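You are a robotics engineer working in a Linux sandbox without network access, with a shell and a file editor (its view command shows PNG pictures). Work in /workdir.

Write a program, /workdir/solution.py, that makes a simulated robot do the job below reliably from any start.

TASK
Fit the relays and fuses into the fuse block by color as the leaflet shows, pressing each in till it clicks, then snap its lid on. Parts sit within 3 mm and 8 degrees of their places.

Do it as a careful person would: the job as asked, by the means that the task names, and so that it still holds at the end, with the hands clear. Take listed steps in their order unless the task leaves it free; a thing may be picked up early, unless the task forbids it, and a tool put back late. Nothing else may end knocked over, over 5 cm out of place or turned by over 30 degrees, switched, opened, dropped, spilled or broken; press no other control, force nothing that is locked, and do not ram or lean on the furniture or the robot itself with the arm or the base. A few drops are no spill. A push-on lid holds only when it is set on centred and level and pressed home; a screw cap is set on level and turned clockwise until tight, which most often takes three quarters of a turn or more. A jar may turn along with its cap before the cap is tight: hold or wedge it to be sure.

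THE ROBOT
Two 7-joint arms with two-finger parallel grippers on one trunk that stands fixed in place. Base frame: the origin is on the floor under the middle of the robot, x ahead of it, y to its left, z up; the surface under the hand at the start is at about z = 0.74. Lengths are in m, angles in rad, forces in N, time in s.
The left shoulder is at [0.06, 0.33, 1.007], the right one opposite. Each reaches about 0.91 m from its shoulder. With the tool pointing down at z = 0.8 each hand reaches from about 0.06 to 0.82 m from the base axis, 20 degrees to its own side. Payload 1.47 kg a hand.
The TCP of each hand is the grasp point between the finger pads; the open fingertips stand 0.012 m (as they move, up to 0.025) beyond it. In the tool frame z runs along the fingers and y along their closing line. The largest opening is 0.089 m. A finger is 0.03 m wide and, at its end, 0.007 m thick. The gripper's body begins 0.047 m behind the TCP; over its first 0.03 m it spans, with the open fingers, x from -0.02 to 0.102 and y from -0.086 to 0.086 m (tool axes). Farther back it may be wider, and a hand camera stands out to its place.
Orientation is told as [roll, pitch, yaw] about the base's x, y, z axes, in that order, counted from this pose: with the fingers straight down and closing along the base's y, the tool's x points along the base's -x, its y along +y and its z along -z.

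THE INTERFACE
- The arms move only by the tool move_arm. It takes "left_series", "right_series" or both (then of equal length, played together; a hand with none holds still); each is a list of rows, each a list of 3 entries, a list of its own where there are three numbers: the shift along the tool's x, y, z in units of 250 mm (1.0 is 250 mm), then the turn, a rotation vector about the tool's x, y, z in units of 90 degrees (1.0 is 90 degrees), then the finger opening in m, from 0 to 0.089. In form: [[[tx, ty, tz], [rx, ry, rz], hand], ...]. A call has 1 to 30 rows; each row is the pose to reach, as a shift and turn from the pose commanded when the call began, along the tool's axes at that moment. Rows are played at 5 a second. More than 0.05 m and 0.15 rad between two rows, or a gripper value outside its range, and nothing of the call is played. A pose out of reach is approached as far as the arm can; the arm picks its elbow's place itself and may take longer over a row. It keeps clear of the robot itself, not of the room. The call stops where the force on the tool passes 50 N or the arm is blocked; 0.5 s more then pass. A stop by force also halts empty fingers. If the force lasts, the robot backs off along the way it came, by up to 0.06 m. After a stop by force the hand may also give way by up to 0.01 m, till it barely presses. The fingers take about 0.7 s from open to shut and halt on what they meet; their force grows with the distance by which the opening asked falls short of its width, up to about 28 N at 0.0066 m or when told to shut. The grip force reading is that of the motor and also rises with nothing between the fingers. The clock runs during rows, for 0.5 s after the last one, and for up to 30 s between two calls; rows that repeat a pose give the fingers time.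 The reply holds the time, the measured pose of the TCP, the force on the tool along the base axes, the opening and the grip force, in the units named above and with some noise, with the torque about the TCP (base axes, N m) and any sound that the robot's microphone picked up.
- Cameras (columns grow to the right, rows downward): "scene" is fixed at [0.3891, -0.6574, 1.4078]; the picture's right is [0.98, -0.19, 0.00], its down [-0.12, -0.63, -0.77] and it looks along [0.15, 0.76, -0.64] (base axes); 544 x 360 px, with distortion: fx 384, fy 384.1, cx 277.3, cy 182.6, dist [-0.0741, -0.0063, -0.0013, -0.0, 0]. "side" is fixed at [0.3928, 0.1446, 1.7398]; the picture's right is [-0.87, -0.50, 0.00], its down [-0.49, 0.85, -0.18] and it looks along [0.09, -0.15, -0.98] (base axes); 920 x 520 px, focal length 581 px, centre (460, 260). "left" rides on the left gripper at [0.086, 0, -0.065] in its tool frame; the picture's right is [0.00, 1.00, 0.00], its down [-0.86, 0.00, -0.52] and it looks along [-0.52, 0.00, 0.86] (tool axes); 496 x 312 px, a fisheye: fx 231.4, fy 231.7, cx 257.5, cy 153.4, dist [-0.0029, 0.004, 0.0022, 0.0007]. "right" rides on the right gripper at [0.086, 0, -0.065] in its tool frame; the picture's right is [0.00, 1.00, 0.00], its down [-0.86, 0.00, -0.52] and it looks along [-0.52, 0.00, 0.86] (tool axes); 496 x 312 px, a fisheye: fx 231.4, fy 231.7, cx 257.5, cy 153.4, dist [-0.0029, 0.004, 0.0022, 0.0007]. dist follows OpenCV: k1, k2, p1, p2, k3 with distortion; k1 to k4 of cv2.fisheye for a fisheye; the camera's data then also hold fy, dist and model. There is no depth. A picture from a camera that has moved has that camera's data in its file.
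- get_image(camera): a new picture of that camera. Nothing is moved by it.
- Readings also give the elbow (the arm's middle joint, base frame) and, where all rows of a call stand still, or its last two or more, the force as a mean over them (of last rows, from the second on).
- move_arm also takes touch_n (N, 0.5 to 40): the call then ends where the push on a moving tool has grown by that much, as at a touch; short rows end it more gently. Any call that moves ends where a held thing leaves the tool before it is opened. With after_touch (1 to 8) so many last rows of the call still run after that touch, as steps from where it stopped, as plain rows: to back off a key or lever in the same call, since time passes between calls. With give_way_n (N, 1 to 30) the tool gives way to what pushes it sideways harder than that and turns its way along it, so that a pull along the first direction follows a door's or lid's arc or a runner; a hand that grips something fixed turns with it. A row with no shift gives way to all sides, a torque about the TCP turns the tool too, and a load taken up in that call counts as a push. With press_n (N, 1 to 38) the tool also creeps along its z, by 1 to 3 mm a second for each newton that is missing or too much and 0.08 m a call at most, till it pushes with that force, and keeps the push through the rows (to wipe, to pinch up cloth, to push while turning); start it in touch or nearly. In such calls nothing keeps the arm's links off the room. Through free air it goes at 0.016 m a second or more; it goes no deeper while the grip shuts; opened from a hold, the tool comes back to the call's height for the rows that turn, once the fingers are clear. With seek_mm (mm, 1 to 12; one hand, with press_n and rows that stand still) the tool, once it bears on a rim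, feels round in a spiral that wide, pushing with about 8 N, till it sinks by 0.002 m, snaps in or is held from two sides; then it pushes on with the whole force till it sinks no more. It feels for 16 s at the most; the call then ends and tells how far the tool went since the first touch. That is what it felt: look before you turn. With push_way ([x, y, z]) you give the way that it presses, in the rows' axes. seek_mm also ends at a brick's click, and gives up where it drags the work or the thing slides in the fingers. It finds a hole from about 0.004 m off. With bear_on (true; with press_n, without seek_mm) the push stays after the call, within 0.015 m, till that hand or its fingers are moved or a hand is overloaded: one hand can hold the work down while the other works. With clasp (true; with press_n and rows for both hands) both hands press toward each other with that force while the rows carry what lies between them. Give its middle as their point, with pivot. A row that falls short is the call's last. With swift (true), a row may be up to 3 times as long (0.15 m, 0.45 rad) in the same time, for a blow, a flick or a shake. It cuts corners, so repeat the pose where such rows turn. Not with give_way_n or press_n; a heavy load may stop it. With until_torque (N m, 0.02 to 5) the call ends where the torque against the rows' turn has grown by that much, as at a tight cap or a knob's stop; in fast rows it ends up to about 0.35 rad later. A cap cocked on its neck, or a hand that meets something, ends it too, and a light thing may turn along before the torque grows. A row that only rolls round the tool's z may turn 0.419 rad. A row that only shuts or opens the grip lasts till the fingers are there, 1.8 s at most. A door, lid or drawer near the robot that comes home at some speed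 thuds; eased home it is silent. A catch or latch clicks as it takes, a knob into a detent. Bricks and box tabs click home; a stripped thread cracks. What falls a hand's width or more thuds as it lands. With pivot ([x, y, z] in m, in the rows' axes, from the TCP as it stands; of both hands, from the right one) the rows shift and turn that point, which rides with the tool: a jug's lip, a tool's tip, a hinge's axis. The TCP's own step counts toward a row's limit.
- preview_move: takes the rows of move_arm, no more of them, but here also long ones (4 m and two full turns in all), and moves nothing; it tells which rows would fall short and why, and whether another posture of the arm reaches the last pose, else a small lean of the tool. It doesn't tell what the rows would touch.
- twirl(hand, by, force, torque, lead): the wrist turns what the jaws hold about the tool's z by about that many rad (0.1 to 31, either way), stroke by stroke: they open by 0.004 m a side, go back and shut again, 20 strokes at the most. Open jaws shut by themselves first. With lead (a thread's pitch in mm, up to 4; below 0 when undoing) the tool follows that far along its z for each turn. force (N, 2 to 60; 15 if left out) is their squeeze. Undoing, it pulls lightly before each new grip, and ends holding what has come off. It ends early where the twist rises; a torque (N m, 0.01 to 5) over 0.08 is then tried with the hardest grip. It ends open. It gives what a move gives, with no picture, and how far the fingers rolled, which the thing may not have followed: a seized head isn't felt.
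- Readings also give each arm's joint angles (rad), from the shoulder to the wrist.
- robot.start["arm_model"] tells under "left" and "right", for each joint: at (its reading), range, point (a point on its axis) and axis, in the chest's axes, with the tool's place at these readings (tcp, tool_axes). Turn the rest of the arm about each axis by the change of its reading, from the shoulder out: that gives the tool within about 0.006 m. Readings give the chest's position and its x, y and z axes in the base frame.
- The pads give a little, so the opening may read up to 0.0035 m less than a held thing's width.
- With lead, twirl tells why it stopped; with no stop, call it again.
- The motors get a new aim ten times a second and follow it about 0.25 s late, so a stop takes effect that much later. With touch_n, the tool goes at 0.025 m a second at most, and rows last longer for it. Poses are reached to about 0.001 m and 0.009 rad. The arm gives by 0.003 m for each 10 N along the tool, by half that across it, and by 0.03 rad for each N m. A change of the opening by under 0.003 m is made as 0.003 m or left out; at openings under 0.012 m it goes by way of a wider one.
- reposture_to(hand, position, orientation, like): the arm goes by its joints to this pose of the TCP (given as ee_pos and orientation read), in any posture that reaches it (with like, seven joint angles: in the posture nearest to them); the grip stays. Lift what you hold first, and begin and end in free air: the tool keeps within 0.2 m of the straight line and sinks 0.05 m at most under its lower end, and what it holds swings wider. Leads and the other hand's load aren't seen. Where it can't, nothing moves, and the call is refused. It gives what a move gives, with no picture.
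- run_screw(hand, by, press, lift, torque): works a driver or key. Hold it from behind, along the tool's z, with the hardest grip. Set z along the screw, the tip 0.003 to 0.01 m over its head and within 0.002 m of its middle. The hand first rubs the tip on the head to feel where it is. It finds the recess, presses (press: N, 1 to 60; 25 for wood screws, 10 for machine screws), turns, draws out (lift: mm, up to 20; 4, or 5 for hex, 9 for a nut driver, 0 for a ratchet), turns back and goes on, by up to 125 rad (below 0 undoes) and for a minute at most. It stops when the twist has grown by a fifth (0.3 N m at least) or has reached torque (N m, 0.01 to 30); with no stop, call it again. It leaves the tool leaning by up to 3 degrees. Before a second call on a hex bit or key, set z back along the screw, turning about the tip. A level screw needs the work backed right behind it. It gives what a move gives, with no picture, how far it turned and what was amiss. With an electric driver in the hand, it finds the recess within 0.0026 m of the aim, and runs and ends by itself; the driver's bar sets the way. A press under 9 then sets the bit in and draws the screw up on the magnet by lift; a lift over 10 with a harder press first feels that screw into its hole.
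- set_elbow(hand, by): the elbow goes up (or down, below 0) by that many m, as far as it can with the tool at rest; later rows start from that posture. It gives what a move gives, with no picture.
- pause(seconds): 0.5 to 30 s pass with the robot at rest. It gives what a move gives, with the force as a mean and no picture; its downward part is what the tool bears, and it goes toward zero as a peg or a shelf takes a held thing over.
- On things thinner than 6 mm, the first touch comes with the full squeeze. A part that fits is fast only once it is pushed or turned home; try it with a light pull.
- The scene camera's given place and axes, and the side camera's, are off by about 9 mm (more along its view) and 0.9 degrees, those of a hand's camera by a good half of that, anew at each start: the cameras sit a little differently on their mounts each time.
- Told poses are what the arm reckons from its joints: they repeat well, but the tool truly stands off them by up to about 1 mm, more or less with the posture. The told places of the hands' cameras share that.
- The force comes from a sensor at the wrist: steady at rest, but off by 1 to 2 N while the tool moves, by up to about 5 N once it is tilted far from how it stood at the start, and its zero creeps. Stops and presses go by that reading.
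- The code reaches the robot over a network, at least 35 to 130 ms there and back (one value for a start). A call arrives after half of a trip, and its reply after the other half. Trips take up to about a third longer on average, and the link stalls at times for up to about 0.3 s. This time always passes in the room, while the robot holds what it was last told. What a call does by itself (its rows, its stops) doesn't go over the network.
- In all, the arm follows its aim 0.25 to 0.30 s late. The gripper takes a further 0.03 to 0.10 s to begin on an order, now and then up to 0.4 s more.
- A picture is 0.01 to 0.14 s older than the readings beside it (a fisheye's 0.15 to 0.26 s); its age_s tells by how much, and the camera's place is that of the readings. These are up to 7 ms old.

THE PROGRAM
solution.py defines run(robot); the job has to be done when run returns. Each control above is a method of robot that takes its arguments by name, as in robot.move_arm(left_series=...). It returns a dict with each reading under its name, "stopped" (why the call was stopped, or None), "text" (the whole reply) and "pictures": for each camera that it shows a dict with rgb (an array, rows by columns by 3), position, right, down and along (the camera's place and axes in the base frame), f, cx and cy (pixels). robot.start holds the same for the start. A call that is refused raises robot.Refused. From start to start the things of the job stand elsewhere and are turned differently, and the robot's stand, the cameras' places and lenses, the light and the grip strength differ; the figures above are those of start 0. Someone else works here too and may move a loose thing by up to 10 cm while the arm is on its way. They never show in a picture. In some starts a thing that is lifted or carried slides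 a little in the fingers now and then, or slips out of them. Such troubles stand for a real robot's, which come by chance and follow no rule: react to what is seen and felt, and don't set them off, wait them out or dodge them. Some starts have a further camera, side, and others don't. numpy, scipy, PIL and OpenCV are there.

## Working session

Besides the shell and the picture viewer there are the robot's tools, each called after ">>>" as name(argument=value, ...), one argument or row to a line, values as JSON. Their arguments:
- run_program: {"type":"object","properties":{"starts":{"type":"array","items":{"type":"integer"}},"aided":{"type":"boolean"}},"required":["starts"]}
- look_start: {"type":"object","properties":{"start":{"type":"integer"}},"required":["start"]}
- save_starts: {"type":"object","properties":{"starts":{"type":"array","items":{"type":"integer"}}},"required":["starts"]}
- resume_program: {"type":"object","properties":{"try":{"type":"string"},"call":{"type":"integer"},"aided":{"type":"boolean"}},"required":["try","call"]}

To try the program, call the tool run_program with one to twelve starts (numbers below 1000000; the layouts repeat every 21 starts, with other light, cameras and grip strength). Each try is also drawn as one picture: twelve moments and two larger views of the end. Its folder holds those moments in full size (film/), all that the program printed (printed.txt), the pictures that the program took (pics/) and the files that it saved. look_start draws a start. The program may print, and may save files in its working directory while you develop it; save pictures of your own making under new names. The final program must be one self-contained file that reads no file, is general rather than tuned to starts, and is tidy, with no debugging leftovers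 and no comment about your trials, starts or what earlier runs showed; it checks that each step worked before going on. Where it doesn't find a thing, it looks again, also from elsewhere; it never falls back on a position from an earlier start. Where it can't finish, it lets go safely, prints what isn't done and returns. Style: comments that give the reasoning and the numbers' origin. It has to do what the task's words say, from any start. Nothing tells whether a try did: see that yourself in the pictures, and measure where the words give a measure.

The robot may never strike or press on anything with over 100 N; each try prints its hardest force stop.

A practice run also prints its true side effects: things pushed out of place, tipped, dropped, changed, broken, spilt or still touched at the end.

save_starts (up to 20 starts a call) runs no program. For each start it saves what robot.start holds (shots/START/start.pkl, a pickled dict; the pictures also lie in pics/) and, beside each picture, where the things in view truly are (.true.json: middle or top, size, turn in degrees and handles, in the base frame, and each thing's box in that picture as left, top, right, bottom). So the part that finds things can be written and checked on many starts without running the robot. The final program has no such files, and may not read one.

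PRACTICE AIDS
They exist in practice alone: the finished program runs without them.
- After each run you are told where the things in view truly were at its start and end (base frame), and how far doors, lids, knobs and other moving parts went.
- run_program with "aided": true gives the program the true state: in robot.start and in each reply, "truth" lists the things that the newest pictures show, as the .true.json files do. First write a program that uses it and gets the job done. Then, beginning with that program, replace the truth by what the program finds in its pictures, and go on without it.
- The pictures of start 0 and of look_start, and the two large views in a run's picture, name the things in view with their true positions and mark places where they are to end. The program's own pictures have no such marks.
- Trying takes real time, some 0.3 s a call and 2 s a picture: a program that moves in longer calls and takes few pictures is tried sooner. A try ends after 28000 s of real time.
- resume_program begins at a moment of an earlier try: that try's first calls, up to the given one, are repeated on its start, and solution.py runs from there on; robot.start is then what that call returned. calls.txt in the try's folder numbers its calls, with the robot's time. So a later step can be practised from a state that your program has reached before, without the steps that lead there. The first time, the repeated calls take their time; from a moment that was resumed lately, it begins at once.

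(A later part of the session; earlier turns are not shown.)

>>> run_program(
  starts=[200,201,202,203,204,205,206,207],
)

```text
start 200: the program ran to its end; ended at 1236 s after 788 calls; force stops 0; side effects: none; picture: runs/056_start200/film.png
truly, at the start (base frame, m): red fuse middle [0.683, 0.185, 0.762], turned 0.0 degrees; yellow fuse middle [0.449, 0.09, 0.744], turned -125.0 degrees; blue fuse middle [0.724, 0.122, 0.744], turned 38.0 degrees; green fuse middle [0.603, 0.185, 0.762], turned 0.0 degrees; brown fuse middle [0.464, -0.011, 0.744], turned 29.0 degrees; orange fuse middle [0.623, 0.143, 0.744], turned 175.0 degrees; white fuse middle [0.659, 0.128, 0.744], turned 1.0 degrees; black relay middle [0.695, -0.281, 0.754], turned -58.0 degrees; grey relay middle [0.47, -0.119, 0.754], turned 145.0 degrees; black relay middle [0.421, -0.274, 0.754], turned -144.0 degrees; purple relay middle [0.688, -0.369, 0.748], turned 89.0 degrees; teal relay middle [0.622, -0.32, 0.748], turned -14.0 degrees; fuse block lid middle [0.728, -0.052, 0.767], turned -93.0 degrees; decoy battery middle [0.763, 0.471, 0.757], turned 0.0 degrees; decoy wing middle [0.516, 0.55, 0.759], turned -180.0 degrees; decoy battery middle [0.763, 0.533, 0.757], turned 0.0 degrees
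truly, at the end (base frame, m): red fuse middle [0.561, 0.064, 0.775], turned 90.0 degrees; yellow fuse middle [0.561, 0.036, 0.775], turned 90.0 degrees; blue fuse middle [0.561, 0.008, 0.775], turned 90.0 degrees; green fuse middle [0.561, -0.02, 0.775], turned 90.0 degrees; brown fuse middle [0.561, -0.048, 0.775], turned -90.0 degrees; orange fuse middle [0.561, -0.076, 0.775], turned 90.0 degrees; white fuse middle [0.561, -0.104, 0.775], turned 90.0 degrees; black relay middle [0.615, -0.03, 0.777], turned 90.0 degrees; grey relay middle [0.615, 0.016, 0.777], turned -90.0 degrees; black relay middle [0.615, 0.062, 0.777], turned 90.0 degrees; purple relay middle [0.615, -0.072, 0.777], turned -90.0 degrees; teal relay middle [0.615, -0.108, 0.777], turned -90.0 degrees; fuse block lid middle [0.59, -0.02, 0.791], turned -90.0 degrees; decoy wing middle [0.516, 0.55, 0.759], turned -180.0 degrees; spacer sleeve middle [0.553, -0.44, 0.751], turned -90.0 degrees; main gear middle [0.553, -0.515, 0.744], turned -90.0 degrees
black part: the black one is not where it was
All parts are fitted and the lid is snapped on.

start 201: the program ran to its end; ended at 1289 s after 808 calls; force stops 0; side effects: none; picture: runs/056_start201/film.png
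truly, at the start (base frame, m): red fuse middle [0.7, 0.073, 0.744], turned 69.0 degrees; yellow fuse middle [0.531, 0.22, 0.744], turned -120.0 degrees; blue fuse middle [0.83, 0.184, 0.744], turned 141.0 degrees; green fuse middle [0.603, 0.135, 0.762], turned 0.0 degrees; brown fuse middle [0.43, 0.064, 0.744], turned 60.0 degrees; orange fuse middle [0.639, 0.068, 0.744], turned 90.0 degrees; white fuse middle [0.737, 0.207, 0.744], turned 127.0 degrees; black relay middle [0.603, -0.364, 0.754], turned 70.0 degrees; grey relay middle [0.431, -0.183, 0.754], turned -111.0 degrees; black relay middle [0.373, -0.197, 0.754], turned -4.0 degrees; purple relay middle [0.8, -0.247, 0.748], turned 60.0 degrees; teal relay middle [0.65, -0.209, 0.748], turned -175.0 degrees; fuse block lid middle [0.75, -0.081, 0.767], turned -89.0 degrees; decoy wing middle [0.516, 0.5, 0.759], turned -180.0 degrees
truly, at the end (base frame, m): red fuse middle [0.561, 0.014, 0.775], turned 90.0 degrees; yellow fuse middle [0.561, -0.014, 0.776], turned 90.0 degrees; blue fuse middle [0.561, -0.042, 0.775], turned -90.0 degrees; green fuse middle [0.561, -0.07, 0.775], turned 90.0 degrees; brown fuse middle [0.561, -0.098, 0.775], turned 90.0 degrees; orange fuse middle [0.561, -0.126, 0.775], turned 90.0 degrees; white fuse middle [0.561, -0.154, 0.775], turned 91.0 degrees; black relay middle [0.615, -0.08, 0.777], turned -90.0 degrees; grey relay middle [0.615, -0.034, 0.777], turned -90.0 degrees; black relay middle [0.615, 0.012, 0.777], turned -90.0 degrees; purple relay middle [0.615, -0.122, 0.777], turned 90.0 degrees; teal relay middle [0.615, -0.158, 0.777], turned 90.0 degrees; fuse block lid middle [0.59, -0.07, 0.791], turned -90.0 degrees; decoy wing middle [0.516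, 0.5, 0.759], turned -180.0 degrees; spacer sleeve middle [0.553, -0.49, 0.751], turned -90.0 degrees; main gear middle [0.553, -0.565, 0.744], turned -90.0 degrees
black part: the black one is not where it was
All parts are fitted and the lid is snapped on.

start 202: the program ran to its end; ended at 1455 s after 919 calls; force stops 0; side effects: none; picture: runs/056_start202/film.png
truly, at the start (base frame, m): red fuse middle [0.683, 0.235, 0.762], turned 0.0 degrees; yellow fuse middle [0.563, 0.235, 0.762], turned 0.0 degrees; blue fuse middle [0.744, 0.302, 0.744], turned 177.0 degrees; green fuse middle [0.47, 0.058, 0.744], turned 127.0 degrees; brown fuse middle [0.433, 0.137, 0.744], turned 106.0 degrees; orange fuse middle [0.648, 0.184, 0.744], turned -138.0 degrees; white fuse middle [0.688, 0.183, 0.744], turned 174.0 degrees; black relay middle [0.74, -0.265, 0.754], turned -74.0 degrees; grey relay middle [0.606, -0.269, 0.754], turned 0.0 degrees; black relay middle [0.509, -0.052, 0.754], turned -105.0 degrees; purple relay middle [0.796, -0.203, 0.748], turned 80.0 degrees; teal relay middle [0.649, -0.115, 0.748], turned -179.0 degrees; fuse block lid middle [0.75, 0.03, 0.767], turned -90.0 degrees; spacer sleeve middle [0.553, -0.39, 0.751], turned -90.0 degrees; carbon drag washer middle [0.63, -0.393, 0.761], turned -90.0 degrees; main gear middle [0.553, -0.465, 0.744], turned -90.0 degrees
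truly, at the end (base frame, m): red fuse middle [0.561, 0.114, 0.775], turned 90.0 degrees; yellow fuse middle [0.561, 0.086, 0.775], turned 90.0 degrees; blue fuse middle [0.561, 0.058, 0.775], turned 89.0 degrees; green fuse middle [0.561, 0.03, 0.775], turned -90.0 degrees; brown fuse middle [0.561, 0.002, 0.775], turned 90.0 degrees; orange fuse middle [0.561, -0.026, 0.775], turned 90.0 degrees; white fuse middle [0.561, -0.054, 0.775], turned -90.0 degrees; black relay middle [0.615, 0.112, 0.777], turned -90.0 degrees; grey relay middle [0.615, 0.066, 0.777], turned -90.0 degrees; black relay middle [0.615, 0.02, 0.777], turned -90.0 degrees; purple relay middle [0.615, -0.022, 0.777], turned -90.0 degrees; teal relay middle [0.615, -0.058, 0.777], turned -90.0 degrees; fuse block lid middle [0.59, 0.03, 0.791], turned -90.0 degrees; main gear middle [0.553, -0.465, 0.744], turned -90.0 degrees; spacer sleeve middle [0.553, -0.39, 0.751], turned -90.0 degrees; decoy wing middle [0.516, 0.6, 0.759], turned 180.0 degrees
purple part: it slipped out of the right hand
orange part: it slipped out of the left hand
All parts are fitted and the lid is snapped on.

start 203: the program ran to its end; ended at 1434 s after 862 calls; force stops 0; side effects: none; picture: runs/056_start203/film.png
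truly, at the start (base frame, m): red fuse middle [0.724, 0.354, 0.744], turned 93.0 degrees; yellow fuse middle [0.481, 0.223, 0.744], turned -88.0 degrees; blue fuse middle [0.79, 0.322, 0.744], turned -66.0 degrees; green fuse middle [0.589, 0.222, 0.749], turned 112.0 degrees; brown fuse middle [0.421, 0.282, 0.744], turned 54.0 degrees; orange fuse middle [0.582, 0.344, 0.744], turned -112.0 degrees; white fuse middle [0.729, 0.241, 0.744], turned 139.0 degrees; black relay middle [0.701, -0.125, 0.764], turned 0.0 degrees; grey relay middle [0.577, -0.08, 0.754], turned -120.0 degrees; black relay middle [0.459, -0.087, 0.754], turned 172.0 degrees; purple relay middle [0.758, -0.08, 0.748], turned 124.0 degrees; teal relay middle [0.65, -0.058, 0.748], turned 55.0 degrees; fuse block lid middle [0.747, 0.082, 0.767], turned -88.0 degrees; spacer sleeve middle [0.553, -0.34, 0.751], turned -90.0 degrees; carbon drag washer middle [0.63, -0.343, 0.761], turned -90.0 degrees; main gear middle [0.553, -0.415, 0.744], turned -90.0 degrees
truly, at the end (base frame, m): red fuse middle [0.561, 0.164, 0.775], turned 90.0 degrees; yellow fuse middle [0.561, 0.136, 0.775], turned 90.0 degrees; blue fuse middle [0.561, 0.108, 0.775], turned -89.0 degrees; green fuse middle [0.561, 0.08, 0.775], turned -90.0 degrees; brown fuse middle [0.561, 0.052, 0.775], turned 90.0 degrees; orange fuse middle [0.561, 0.024, 0.775], turned 90.0 degrees; white fuse middle [0.561, -0.004, 0.775], turned -90.0 degrees; black relay middle [0.615, 0.07, 0.777], turned -90.0 degrees; grey relay middle [0.615, 0.116, 0.777], turned -90.0 degrees; black relay middle [0.615, 0.162, 0.777], turned -90.0 degrees; purple relay middle [0.615, 0.028, 0.777], turned -90.0 degrees; teal relay middle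 [0.615, -0.008, 0.777], turned 90.0 degrees; fuse block lid middle [0.59, 0.08, 0.791], turned -90.0 degrees; main gear middle [0.553, -0.415, 0.744], turned -90.0 degrees; spacer sleeve middle [0.553, -0.34, 0.751], turned -90.0 degrees; decoy wing middle [0.516, 0.65, 0.759], turned 180.0 degrees
All parts are fitted and the lid is snapped on.

start 204: the program ran to its end; ended at 1518 s after 924 calls; force stops 0; side effects: none; picture: runs/056_start204/film.png
truly, at the start (base frame, m): red fuse middle [0.749, 0.027, 0.744], turned 96.0 degrees; yellow fuse middle [0.502, 0.041, 0.744], turned -67.0 degrees; blue fuse middle [0.801, 0.107, 0.744], turned -130.0 degrees; green fuse middle [0.603, 0.085, 0.762], turned 0.0 degrees; brown fuse middle [0.461, -0.151, 0.744], turned 151.0 degrees; orange fuse middle [0.678, 0.023, 0.744], turned -41.0 degrees; white fuse middle [0.73, 0.148, 0.744], turned 143.0 degrees; black relay middle [0.62, -0.463, 0.754], turned 141.0 degrees; grey relay middle [0.49, -0.247, 0.754], turned 97.0 degrees; black relay middle [0.414, -0.364, 0.754], turned -138.0 degrees; purple relay middle [0.745, -0.426, 0.748], turned -64.0 degrees; teal relay middle [0.595, -0.408, 0.748], turned -174.0 degrees; fuse block lid middle [0.761, -0.149, 0.767], turned 89.0 degrees; spacer sleeve middle [0.553, -0.54, 0.751], turned -90.0 degrees; carbon drag washer middle [0.63, -0.543, 0.761], turned -90.0 degrees; decoy wing middle [0.516, 0.45, 0.759], turned -180.0 degrees
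truly, at the end (base frame, m): red fuse middle [0.561, -0.036, 0.775], turned 90.0 degrees; yellow fuse middle [0.561, -0.064, 0.775], turned 90.0 degrees; blue fuse middle [0.561, -0.092, 0.775], turned -90.0 degrees; green fuse middle [0.561, -0.12, 0.775], turned 90.0 degrees; brown fuse middle [0.561, -0.148, 0.775], turned -90.0 degrees; orange fuse middle [0.561, -0.176, 0.775], turned 90.0 degrees; white fuse middle [0.561, -0.204, 0.775], turned 90.0 degrees; black relay middle [0.615, -0.13, 0.777], turned 90.0 degrees; grey relay middle [0.615, -0.084, 0.777], turned -90.0 degrees; black relay middle [0.615, -0.038, 0.777], turned -90.0 degrees; purple relay middle [0.615, -0.172, 0.777], turned 90.0 degrees; teal relay middle [0.615, -0.208, 0.777], turned 90.0 degrees; fuse block lid middle [0.59, -0.12, 0.791], turned 90.0 degrees; decoy wing middle [0.516, 0.45, 0.759], turned -180.0 degrees; spacer sleeve middle [0.553, -0.54, 0.751], turned -90.0 degrees; main gear middle [0.553, -0.615, 0.744], turned -90.0 degrees
blue part: the fingers got no proper hold
yellow part: it slipped out of the left hand
brown part: it slipped out of the right hand
All parts are fitted and the lid is snapped on.

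start 205: the program ran to its end; ended at 1549 s after 991 calls; force stops 0; side effects: none; picture: runs/056_start205/film.png
truly, at the start (base frame, m): red fuse middle [0.685, 0.357, 0.744], turned 145.0 degrees; yellow fuse middle [0.591, 0.378, 0.744], turned -66.0 degrees; blue fuse middle [0.736, 0.34, 0.744], turned -166.0 degrees; green fuse middle [0.549, 0.338, 0.744], turned -124.0 degrees; brown fuse middle [0.471, 0.275, 0.744], turned 73.0 degrees; orange fuse middle [0.63, 0.377, 0.744], turned -177.0 degrees; white fuse middle [0.832, 0.354, 0.744], turned -143.0 degrees; black relay middle [0.701, -0.125, 0.764], turned 0.0 degrees; grey relay middle [0.473, 0.028, 0.754], turned -69.0 degrees; black relay middle [0.447, -0.047, 0.754], turned 28.0 degrees; purple relay middle [0.759, -0.068, 0.748], turned -68.0 degrees; teal relay middle [0.645, -0.069, 0.748], turned 62.0 degrees; fuse block lid middle [0.716, 0.089, 0.767], turned -88.0 degrees; spacer sleeve middle [0.553, -0.34, 0.751], turned -90.0 degrees; carbon drag washer middle [0.63, -0.343, 0.761], turned -90.0 degrees; main gear middle [0.553, -0.415, 0.744], turned -90.0 degrees
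truly, at the end (base frame, m): red fuse middle [0.561, 0.164, 0.775], turned 90.0 degrees; yellow fuse middle [0.561, 0.136, 0.775], turned -90.0 degrees; blue fuse middle [0.561, 0.108, 0.775], turned 90.0 degrees; green fuse middle [0.561, 0.08, 0.775], turned 90.0 degrees; brown fuse middle [0.561, 0.052, 0.775], turned -90.0 degrees; orange fuse middle [0.561, 0.024, 0.775], turned 90.0 degrees; white fuse middle [0.561, -0.004, 0.775], turned 90.0 degrees; black relay middle [0.615, 0.07, 0.777], turned -90.0 degrees; grey relay middle [0.615, 0.116, 0.777], turned 90.0 degrees; black relay middle [0.615, 0.162, 0.777], turned -90.0 degrees; purple relay middle [0.615, 0.028, 0.777], turned 90.0 degrees; teal relay middle [0.615, -0.008, 0.777], turned 90.0 degrees; fuse block lid middle [0.59, 0.08, 0.791], turned -90.0 degrees; main gear middle [0.553, -0.415, 0.744], turned -90.0 degrees; spacer sleeve middle [0.553, -0.34, 0.751], turned -90.0 degrees; decoy wing middle [0.516, 0.65, 0.759], turned -180.0 degrees
purple part: the fingers got no proper hold
green part: it slipped out of the left hand
brown part: it slipped out of the left hand
brown part: it slipped out of the left hand
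All parts are fitted and the lid is snapped on.

start 206: the program ran to its end; ended at 1370 s after 874 calls; force stops 0; side effects: none; picture: runs/056_start206/film.png
truly, at the start (base frame, m): red fuse middle [0.672, 0.135, 0.744], turned -62.0 degrees; yellow fuse middle [0.529, 0.117, 0.749], turned 101.0 degrees; blue fuse middle [0.713, 0.185, 0.762], turned 0.0 degrees; green fuse middle [0.553, 0.185, 0.762], turned 0.0 degrees; brown fuse middle [0.372, 0.08, 0.744], turned 11.0 degrees; orange fuse middle [0.608, 0.134, 0.744], turned -51.0 degrees; white fuse middle [0.773, 0.228, 0.744], turned 63.0 degrees; black relay middle [0.626, -0.171, 0.754], turned -153.0 degrees; grey relay middle [0.633, -0.287, 0.754], turned 179.0 degrees; black relay middle [0.375, -0.063, 0.754], turned 76.0 degrees; purple relay middle [0.718, -0.17, 0.748], turned 163.0 degrees; teal relay middle [0.561, -0.29, 0.748], turned -65.0 degrees; fuse block lid middle [0.694, -0.013, 0.767], turned -85.0 degrees; decoy wing middle [0.466, 0.55, 0.759], turned -180.0 degrees
truly, at the end (base frame, m): red fuse middle [0.511, 0.064, 0.775], turned -90.0 degrees; yellow fuse middle [0.511, 0.036, 0.775], turned -90.0 degrees; blue fuse middle [0.511, 0.008, 0.775], turned 90.0 degrees; green fuse middle [0.511, -0.02, 0.775], turned 89.0 degrees; brown fuse middle [0.511, -0.048, 0.775], turned 90.0 degrees; orange fuse middle [0.511, -0.076, 0.775], turned -90.0 degrees; white fuse middle [0.511, -0.104, 0.775], turned 90.0 degrees; black relay middle [0.565, -0.03, 0.777], turned 90.0 degrees; grey relay middle [0.565, 0.016, 0.777], turned 90.0 degrees; black relay middle [0.565, 0.062, 0.777], turned -90.0 degrees; purple relay middle [0.565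, -0.072, 0.777], turned -90.0 degrees; teal relay middle [0.565, -0.108, 0.777], turned -91.0 degrees; fuse block lid middle [0.54, -0.02, 0.791], turned -90.0 degrees; decoy wing middle [0.466, 0.55, 0.759], turned -180.0 degrees; spacer sleeve middle [0.503, -0.44, 0.751], turned -90.0 degrees; main gear middle [0.503, -0.515, 0.744], turned -90.0 degrees
grey part: it slipped out of the right hand
All parts are fitted and the lid is snapped on.

start 207: the program ran to its end; ended at 1391 s after 841 calls; force stops 0; side effects: none; picture: runs/056_start207/film.png
truly, at the start (base frame, m): red fuse middle [0.632, 0.244, 0.744], turned -86.0 degrees; yellow fuse middle [0.555, 0.216, 0.748], turned 27.0 degrees; blue fuse middle [0.681, 0.353, 0.744], turned -28.0 degrees; green fuse middle [0.572, 0.353, 0.744], turned 7.0 degrees; brown fuse middle [0.427, 0.211, 0.744], turned 33.0 degrees; orange fuse middle [0.593, 0.285, 0.762], turned 0.0 degrees; white fuse middle [0.739, 0.346, 0.744], turned -94.0 degrees; black relay middle [0.598, -0.075, 0.754], turned 45.0 degrees; grey relay middle [0.535, -0.125, 0.764], turned 0.0 degrees; black relay middle [0.396, -0.065, 0.754], turned -54.0 degrees; purple relay middle [0.716, -0.207, 0.748], turned 67.0 degrees; teal relay middle [0.593, -0.125, 0.764], turned 0.0 degrees; fuse block lid middle [0.684, 0.086, 0.767], turned -86.0 degrees; decoy wing middle [0.466, 0.65, 0.759], turned 180.0 degrees; spacer sleeve middle [0.503, -0.34, 0.751], turned -90.0 degrees
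truly, at the end (base frame, m): red fuse middle [0.511, 0.164, 0.775], turned -90.0 degrees; yellow fuse middle [0.511, 0.136, 0.775], turned 90.0 degrees; blue fuse middle [0.511, 0.108, 0.775], turned 90.0 degrees; green fuse middle [0.511, 0.08, 0.775], turned 90.0 degrees; brown fuse middle [0.511, 0.052, 0.775], turned 90.0 degrees; orange fuse middle [0.511, 0.024, 0.775], turned 90.0 degrees; white fuse middle [0.511, -0.004, 0.775], turned 90.0 degrees; black relay middle [0.565, 0.07, 0.777], turned 90.0 degrees; grey relay middle [0.565, 0.116, 0.777], turned -90.0 degrees; black relay middle [0.565, 0.162, 0.777], turned -90.0 degrees; purple relay middle [0.565, 0.028, 0.777], turned -90.0 degrees; teal relay middle [0.565, -0.008, 0.777], turned 90.0 degrees; fuse block lid middle [0.54, 0.08, 0.791], turned -90.0 degrees; main gear middle [0.503, -0.415, 0.744], turned -90.0 degrees; spacer sleeve middle [0.503, -0.34, 0.751], turned -90.0 degrees; steel drag washer middle [0.58, -0.407, 0.761], turned -90.0 degrees
black part: the fingers got no proper hold
purple part: it slipped out of the right hand
red part: it slipped out of the left hand
All parts are fitted and the lid is snapped on.
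```

>>> run_program(
  starts=[208,209,210,211,212,213,214,215],
)

```text
start 208: the program ran to its end; ended at 1402 s after 876 calls; force stops 0; side effects: none; picture: runs/057_start208/film.png
truly, at the start (base frame, m): red fuse middle [0.664, 0.056, 0.744], turned -179.0 degrees; yellow fuse middle [0.525, 0.303, 0.744], turned 5.0 degrees; blue fuse middle [0.663, 0.287, 0.744], turned 41.0 degrees; green fuse middle [0.635, 0.184, 0.744], turned 111.0 degrees; brown fuse middle [0.42, 0.131, 0.744], turned -48.0 degrees; orange fuse middle [0.643, 0.235, 0.762], turned 0.0 degrees; white fuse middle [0.753, 0.181, 0.744], turned 49.0 degrees; black relay middle [0.613, -0.232, 0.754], turned 154.0 degrees; grey relay middle [0.478, -0.03, 0.754], turned 56.0 degrees; black relay middle [0.415, -0.107, 0.754], turned 127.0 degrees; purple relay middle [0.77, -0.134, 0.748], turned -46.0 degrees; teal relay middle [0.657, -0.103, 0.748], turned 1.0 degrees; fuse block lid middle [0.754, 0.027, 0.767], turned -89.0 degrees; spacer sleeve middle [0.553, -0.39, 0.751], turned -90.0 degrees; carbon drag washer middle [0.63, -0.393, 0.761], turned -90.0 degrees
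truly, at the end (base frame, m): red fuse middle [0.561, 0.114, 0.775], turned 90.0 degrees; yellow fuse middle [0.561, 0.086, 0.775], turned 90.0 degrees; blue fuse middle [0.561, 0.058, 0.775], turned 90.0 degrees; green fuse middle [0.561, 0.03, 0.775], turned -90.0 degrees; brown fuse middle [0.561, 0.002, 0.775], turned 90.0 degrees; orange fuse middle [0.561, -0.026, 0.775], turned 90.0 degrees; white fuse middle [0.561, -0.054, 0.775], turned -89.0 degrees; black relay middle [0.615, 0.02, 0.777], turned -90.0 degrees; grey relay middle [0.615, 0.066, 0.777], turned -90.0 degrees; black relay middle [0.615, 0.112, 0.777], turned -90.0 degrees; purple relay middle [0.615, -0.022, 0.777], turned -90.0 degrees; teal relay middle [0.615, -0.058, 0.777], turned -90.0 degrees; fuse block lid middle [0.59, 0.03, 0.791], turned -90.0 degrees; main gear middle [0.553, -0.465, 0.744], turned -90.0 degrees; spacer sleeve middle [0.553, -0.39, 0.751], turned -90.0 degrees; decoy wing middle [0.516, 0.6, 0.759], turned 180.0 degrees
All parts are fitted and the lid is snapped on.

start 209: the program ran to its end; ended at 1391 s after 848 calls; force stops 0; side effects: none; picture: runs/057_start209/film.png
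truly, at the start (base frame, m): red fuse middle [0.668, 0.245, 0.744], turned 97.0 degrees; yellow fuse middle [0.523, 0.119, 0.748], turned 90.0 degrees; blue fuse middle [0.652, 0.107, 0.744], turned 40.0 degrees; green fuse middle [0.551, 0.142, 0.744], turned 154.0 degrees; brown fuse middle [0.349, 0.053, 0.744], turned 153.0 degrees; orange fuse middle [0.565, 0.235, 0.744], turned -14.0 degrees; white fuse middle [0.722, 0.113, 0.744], turned -39.0 degrees; black relay middle [0.622, -0.353, 0.754], turned 176.0 degrees; grey relay middle [0.535, -0.225, 0.764], turned 0.0 degrees; black relay middle [0.565, -0.283, 0.754], turned 0.0 degrees; purple relay middle [0.704, -0.343, 0.748], turned -164.0 degrees; teal relay middle [0.6, -0.164, 0.748], turned 23.0 degrees; fuse block lid middle [0.706, -0.057, 0.767], turned -86.0 degrees; carbon drag washer middle [0.58, -0.443, 0.761], turned -90.0 degrees; spacer sleeve middle [0.503, -0.44, 0.751], turned -90.0 degrees; knurled handle nut middle [0.658, -0.435, 0.746], turned -90.0 degrees
truly, at the end (base frame, m): red fuse middle [0.511, 0.064, 0.775], turned 90.0 degrees; yellow fuse middle [0.511, 0.036, 0.776], turned -89.0 degrees; blue fuse middle [0.511, 0.008, 0.775], turned 90.0 degrees; green fuse middle [0.511, -0.02, 0.775], turned -89.0 degrees; brown fuse middle [0.511, -0.048, 0.775], turned 90.0 degrees; orange fuse middle [0.511, -0.076, 0.775], turned -90.0 degrees; white fuse middle [0.511, -0.104, 0.775], turned 90.0 degrees; black relay middle [0.565, -0.03, 0.777], turned -90.0 degrees; grey relay middle [0.565, 0.016, 0.777], turned -90.0 degrees; black relay middle [0.565, 0.062, 0.777], turned -90.0 degrees; purple relay middle [0.565, -0.072, 0.777], turned -90.0 degrees; teal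 relay middle [0.565, -0.108, 0.777], turned -90.0 degrees; fuse block lid middle [0.54, -0.02, 0.791], turned -90.0 degrees; decoy wing middle [0.466, 0.55, 0.759], turned -180.0 degrees; spacer sleeve middle [0.503, -0.44, 0.751], turned -90.0 degrees; main gear middle [0.503, -0.515, 0.744], turned -90.0 degrees
All parts are fitted and the lid is snapped on.

start 210: the program ran to its end; ended at 1262 s after 752 calls; force stops 0; side effects: none; picture: runs/057_start210/film.png
truly, at the start (base frame, m): red fuse middle [0.633, 0.235, 0.762], turned 0.0 degrees; yellow fuse middle [0.455, 0.097, 0.744], turned 133.0 degrees; blue fuse middle [0.647, 0.313, 0.744], turned 99.0 degrees; green fuse middle [0.553, 0.235, 0.762], turned 0.0 degrees; brown fuse middle [0.332, 0.065, 0.744], turned 141.0 degrees; orange fuse middle [0.611, 0.163, 0.744], turned 48.0 degrees; white fuse middle [0.728, 0.181, 0.744], turned -176.0 degrees; black relay middle [0.672, -0.282, 0.754], turned -45.0 degrees; grey relay middle [0.577, -0.294, 0.754], turned -8.0 degrees; black relay middle [0.506, -0.249, 0.754], turned -10.0 degrees; purple relay middle [0.735, -0.245, 0.748], turned 6.0 degrees; teal relay middle [0.449, -0.035, 0.748], turned -111.0 degrees; fuse block lid middle [0.7, 0.03, 0.767], turned -90.0 degrees; spacer sleeve middle [0.503, -0.39, 0.751], turned -90.0 degrees; carbon drag washer middle [0.58, -0.393, 0.761], turned -90.0 degrees
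truly, at the end (base frame, m): red fuse middle [0.511, 0.114, 0.775], turned 90.0 degrees; yellow fuse middle [0.511, 0.086, 0.775], turned -90.0 degrees; blue fuse middle [0.511, 0.058, 0.775], turned 90.0 degrees; green fuse middle [0.511, 0.03, 0.775], turned 90.0 degrees; brown fuse middle [0.511, 0.002, 0.775], turned -90.0 degrees; orange fuse middle [0.511, -0.026, 0.775], turned 90.0 degrees; white fuse middle [0.511, -0.054, 0.775], turned 90.0 degrees; black relay middle [0.565, 0.02, 0.777], turned -90.0 degrees; grey relay middle [0.565, 0.066, 0.777], turned -90.0 degrees; black relay middle [0.565, 0.112, 0.777], turned -90.0 degrees; purple relay middle [0.565, -0.022, 0.777], turned -90.0 degrees; teal relay middle [0.565, -0.058, 0.777], turned -90.0 degrees; fuse block lid middle [0.54, 0.03, 0.791], turned -90.0 degrees; spacer sleeve middle [0.503, -0.39, 0.751], turned -90.0 degrees; main gear middle [0.503, -0.465, 0.744], turned -90.0 degrees; decoy wing middle [0.466, 0.6, 0.759], turned 180.0 degrees
white part: the fingers got no proper hold
All parts are fitted and the lid is snapped on.

start 211: the program ran to its end; ended at 1502 s after 942 calls; force stops 0; side effects: none; picture: runs/057_start211/film.png
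truly, at the start (base frame, m): red fuse middle [0.697, 0.196, 0.744], turned 168.0 degrees; yellow fuse middle [0.404, 0.098, 0.744], turned 19.0 degrees; blue fuse middle [0.755, 0.189, 0.744], turned 65.0 degrees; green fuse middle [0.524, 0.164, 0.748], turned 151.0 degrees; brown fuse middle [0.312, 0.131, 0.744], turned -169.0 degrees; orange fuse middle [0.613, 0.127, 0.744], turned -62.0 degrees; white fuse middle [0.639, 0.188, 0.744], turned -102.0 degrees; black relay middle [0.612, -0.275, 0.754], turned 87.0 degrees; grey relay middle [0.47, -0.249, 0.754], turned -162.0 degrees; black relay middle [0.343, -0.165, 0.754], turned 43.0 degrees; purple relay middle [0.757, -0.263, 0.748], turned 2.0 degrees; teal relay middle [0.633, -0.211, 0.748], turned 6.0 degrees; fuse block lid middle [0.7, 0.03, 0.767], turned -90.0 degrees
truly, at the end (base frame, m): red fuse middle [0.511, 0.114, 0.775], turned 90.0 degrees; yellow fuse middle [0.511, 0.086, 0.775], turned 90.0 degrees; blue fuse middle [0.511, 0.058, 0.775], turned 90.0 degrees; green fuse middle [0.511, 0.03, 0.775], turned -90.0 degrees; brown fuse middle [0.511, 0.002, 0.775], turned 90.0 degrees; orange fuse middle [0.511, -0.026, 0.775], turned 90.0 degrees; white fuse middle [0.511, -0.054, 0.775], turned 90.0 degrees; black relay middle [0.565, 0.02, 0.777], turned -90.0 degrees; grey relay middle [0.565, 0.066, 0.777], turned 90.0 degrees; black relay middle [0.565, 0.112, 0.777], turned -90.0 degrees; purple relay middle [0.565, -0.022, 0.777], turned 90.0 degrees; teal relay middle [0.565, -0.058, 0.777], turned 90.0 degrees; fuse block lid middle [0.54, 0.03, 0.791], turned -90.0 degrees; main gear middle [0.503, -0.465, 0.744], turned -90.0 degrees; spacer sleeve middle [0.503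, -0.39, 0.751], turned -90.0 degrees; decoy wing middle [0.466, 0.6, 0.759], turned -180.0 degrees
orange part: the fingers got no proper hold
All parts are fitted and the lid is snapped on.

start 212: the program ran to its end; ended at 1667 s after 1023 calls; force stops 0; side effects: none; picture: runs/057_start212/film.png
truly, at the start (base frame, m): red fuse middle [0.617, 0.141, 0.744], turned 133.0 degrees; yellow fuse middle [0.412, 0.053, 0.744], turned -37.0 degrees; blue fuse middle [0.775, 0.206, 0.744], turned 141.0 degrees; green fuse middle [0.533, 0.136, 0.744], turned -98.0 degrees; brown fuse middle [0.319, 0.049, 0.744], turned -61.0 degrees; orange fuse middle [0.594, 0.119, 0.744], turned -141.0 degrees; white fuse middle [0.726, 0.142, 0.744], turned 175.0 degrees; black relay middle [0.622, -0.174, 0.754], turned 130.0 degrees; grey relay middle [0.482, -0.295, 0.754], turned 172.0 degrees; black relay middle [0.413, -0.175, 0.754], turned -85.0 degrees; purple relay middle [0.727, -0.166, 0.748], turned -64.0 degrees; teal relay middle [0.472, -0.173, 0.748], turned 146.0 degrees; fuse block lid middle [0.7, -0.02, 0.767], turned -90.0 degrees; spacer sleeve middle [0.503, -0.44, 0.751], turned -90.0 degrees; carbon drag washer middle [0.58, -0.443, 0.761], turned -90.0 degrees; decoy wing middle [0.466, 0.55, 0.759], turned -180.0 degrees
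truly, at the end (base frame, m): red fuse middle [0.511, 0.064, 0.775], turned -90.0 degrees; yellow fuse middle [0.511, 0.036, 0.775], turned 90.0 degrees; blue fuse middle [0.511, 0.008, 0.776], turned -90.0 degrees; green fuse middle [0.511, -0.02, 0.776], turned 90.0 degrees; brown fuse middle [0.511, -0.048, 0.775], turned 90.0 degrees; orange fuse middle [0.511, -0.076, 0.775], turned 90.0 degrees; white fuse middle [0.511, -0.104, 0.775], turned -90.0 degrees; black relay middle [0.565, -0.03, 0.777], turned -90.0 degrees; grey relay middle [0.565, 0.016, 0.777], turned -90.0 degrees; black relay middle [0.565, 0.062, 0.777], turned -90.0 degrees; purple relay middle [0.565, -0.072, 0.777], turned -90.0 degrees; teal relay middle [0.565, -0.108, 0.777], turned -90.0 degrees; fuse block lid middle [0.54, -0.02, 0.791], turned -90.0 degrees; decoy wing middle [0.466, 0.55, 0.759], turned -180.0 degrees; spacer sleeve middle [0.503, -0.44, 0.751], turned -90.0 degrees; main gear middle [0.503, -0.515, 0.744], turned -90.0 degrees
green part: it slipped out of the left hand
red part: the left hand was stopped on its way: stopped in row 12 (left hand): the held thing left the tool; the commanded pose is now the measured one
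red part: it slipped out of the left hand
All parts are fitted and the lid is snapped on.

start 213: the program ran to its end; ended at 1344 s after 847 calls; force stops 0; side effects: none; picture: runs/057_start213/film.png
truly, at the start (base frame, m): red fuse middle [0.52, 0.206, 0.744], turned 139.0 degrees; yellow fuse middle [0.341, 0.034, 0.744], turned -171.0 degrees; blue fuse middle [0.727, 0.082, 0.744], turned 8.0 degrees; green fuse middle [0.486, 0.091, 0.744], turned 171.0 degrees; brown fuse middle [0.425, -0.084, 0.744], turned -41.0 degrees; orange fuse middle [0.604, 0.082, 0.744], turned -134.0 degrees; white fuse middle [0.676, 0.18, 0.744], turned -79.0 degrees; black relay middle [0.597, -0.356, 0.754], turned -100.0 degrees; grey relay middle [0.568, -0.233, 0.754], turned -43.0 degrees; black relay middle [0.369, -0.234, 0.754], turned 75.0 degrees; purple relay middle [0.665, -0.351, 0.748], turned -29.0 degrees; teal relay middle [0.654, -0.238, 0.748], turned -2.0 degrees; fuse block lid middle [0.68, -0.08, 0.767], turned -85.0 degrees; decoy wing middle [0.466, 0.5, 0.759], turned -180.0 degrees; spacer sleeve middle [0.503, -0.49, 0.751], turned -90.0 degrees; carbon drag washer middle [0.58, -0.493, 0.761], turned -90.0 degrees
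truly, at the end (base frame, m): red fuse middle [0.511, 0.014, 0.775], turned -90.0 degrees; yellow fuse middle [0.511, -0.014, 0.775], turned 90.0 degrees; blue fuse middle [0.511, -0.042, 0.775], turned 90.0 degrees; green fuse middle [0.511, -0.07, 0.775], turned 90.0 degrees; brown fuse middle [0.511, -0.098, 0.775], turned -90.0 degrees; orange fuse middle [0.511, -0.126, 0.776], turned 90.0 degrees; white fuse middle [0.511, -0.154, 0.776], turned 90.0 degrees; black relay middle [0.565, -0.08, 0.777], turned -90.0 degrees; grey relay middle [0.565, -0.034, 0.777], turned -90.0 degrees; black relay middle [0.565, 0.012, 0.777], turned -90.0 degrees; purple relay middle [0.565, -0.122, 0.777], turned -90.0 degrees; teal relay middle [0.565, -0.158, 0.777], turned 90.0 degrees; fuse block lid middle [0.54, -0.07, 0.791], turned -90.0 degrees; decoy wing middle [0.466, 0.5, 0.759], turned -180.0 degrees; spacer sleeve middle [0.503, -0.49, 0.751], turned -90.0 degrees; main gear middle [0.503, -0.565, 0.744], turned -90.0 degrees
All parts are fitted and the lid is snapped on.

start 214: the program ran to its end; ended at 1486 s after 904 calls; force stops 0; side effects: none; picture: runs/057_start214/film.png
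truly, at the start (base frame, m): red fuse middle [0.63, 0.292, 0.744], turned 102.0 degrees; yellow fuse middle [0.373, 0.077, 0.744], turned 13.0 degrees; blue fuse middle [0.744, 0.226, 0.744], turned 82.0 degrees; green fuse middle [0.544, 0.16, 0.751], turned 99.0 degrees; brown fuse middle [0.403, 0.133, 0.744], turned 100.0 degrees; orange fuse middle [0.596, 0.179, 0.744], turned 50.0 degrees; white fuse middle [0.707, 0.296, 0.744], turned 82.0 degrees; black relay middle [0.666, -0.22, 0.754], turned 160.0 degrees; grey relay middle [0.614, -0.29, 0.754], turned -126.0 degrees; black relay middle [0.418, -0.216, 0.754], turned 34.0 degrees; purple relay middle [0.809, -0.228, 0.748], turned -82.0 degrees; teal relay middle [0.683, -0.107, 0.748], turned -7.0 degrees; fuse block lid middle [0.698, 0.048, 0.767], turned -88.0 degrees; decoy wing middle [0.466, 0.6, 0.759], turned -180.0 degrees; spacer sleeve middle [0.503, -0.39, 0.751], turned -90.0 degrees; carbon drag washer middle [0.58, -0.393, 0.761], turned -90.0 degrees
truly, at the end (base frame, m): red fuse middle [0.511, 0.114, 0.775], turned 90.0 degrees; yellow fuse middle [0.511, 0.086, 0.775], turned 90.0 degrees; blue fuse middle [0.511, 0.058, 0.775], turned -90.0 degrees; green fuse middle [0.511, 0.03, 0.775], turned -90.0 degrees; brown fuse middle [0.511, 0.002, 0.775], turned 90.0 degrees; orange fuse middle [0.511, -0.026, 0.776], turned -90.0 degrees; white fuse middle [0.511, -0.054, 0.776], turned 90.0 degrees; black relay middle [0.565, 0.02, 0.777], turned -90.0 degrees; grey relay middle [0.565, 0.066, 0.777], turned -90.0 degrees; black relay middle [0.565, 0.112, 0.777], turned -90.0 degrees; purple relay middle [0.565, -0.022, 0.777], turned -90.0 degrees; teal relay middle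 [0.565, -0.058, 0.777], turned -90.0 degrees; fuse block lid middle [0.54, 0.03, 0.791], turned -90.0 degrees; main gear middle [0.503, -0.465, 0.744], turned -90.0 degrees; spacer sleeve middle [0.503, -0.39, 0.751], turned -90.0 degrees; decoy wing middle [0.466, 0.6, 0.759], turned -180.0 degrees
All parts are fitted and the lid is snapped on.

start 215: the program ran to its end; ended at 1269 s after 805 calls; force stops 0; side effects: none; picture: runs/057_start215/film.png
truly, at the start (base frame, m): red fuse middle [0.683, 0.201, 0.744], turned 137.0 degrees; yellow fuse middle [0.404, 0.099, 0.744], turned 85.0 degrees; blue fuse middle [0.756, 0.093, 0.744], turned -132.0 degrees; green fuse middle [0.447, -0.04, 0.744], turned 35.0 degrees; brown fuse middle [0.409, 0.169, 0.744], turned 162.0 degrees; orange fuse middle [0.546, 0.21, 0.744], turned 88.0 degrees; white fuse middle [0.788, 0.18, 0.744], turned 93.0 degrees; black relay middle [0.651, -0.275, 0.764], turned 0.0 degrees; grey relay middle [0.535, -0.275, 0.764], turned 0.0 degrees; black relay middle [0.396, -0.11, 0.754], turned 23.0 degrees; purple relay middle [0.739, -0.222, 0.748], turned 54.0 degrees; teal relay middle [0.599, -0.222, 0.748], turned 49.0 degrees; fuse block lid middle [0.669, -0.063, 0.767], turned -90.0 degrees; decoy wing middle [0.466, 0.5, 0.759], turned -180.0 degrees; spacer sleeve middle [0.503, -0.49, 0.751], turned -90.0 degrees; carbon drag washer middle [0.58, -0.493, 0.761], turned -90.0 degrees
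truly, at the end (base frame, m): red fuse middle [0.511, 0.014, 0.775], turned 90.0 degrees; yellow fuse middle [0.511, -0.014, 0.775], turned 90.0 degrees; blue fuse middle [0.511, -0.042, 0.775], turned -90.0 degrees; green fuse middle [0.511, -0.07, 0.775], turned 90.0 degrees; brown fuse middle [0.511, -0.098, 0.775], turned -90.0 degrees; orange fuse middle [0.511, -0.126, 0.775], turned 90.0 degrees; white fuse middle [0.511, -0.154, 0.775], turned 90.0 degrees; black relay middle [0.565, 0.012, 0.777], turned 90.0 degrees; grey relay middle [0.565, -0.034, 0.777], turned 90.0 degrees; black relay middle [0.565, -0.08, 0.777], turned -90.0 degrees; purple relay middle [0.565, -0.122, 0.777], turned -90.0 degrees; teal relay middle [0.565, -0.158, 0.777], turned 90.0 degrees; fuse block lid middle [0.54, -0.07, 0.791], turned -90.0 degrees; decoy wing middle [0.466, 0.5, 0.759], turned -180.0 degrees; spacer sleeve middle [0.503, -0.49, 0.751], turned -90.0 degrees; main gear middle [0.503, -0.565, 0.744], turned -90.0 degrees
All parts are fitted and the lid is snapped on.
```

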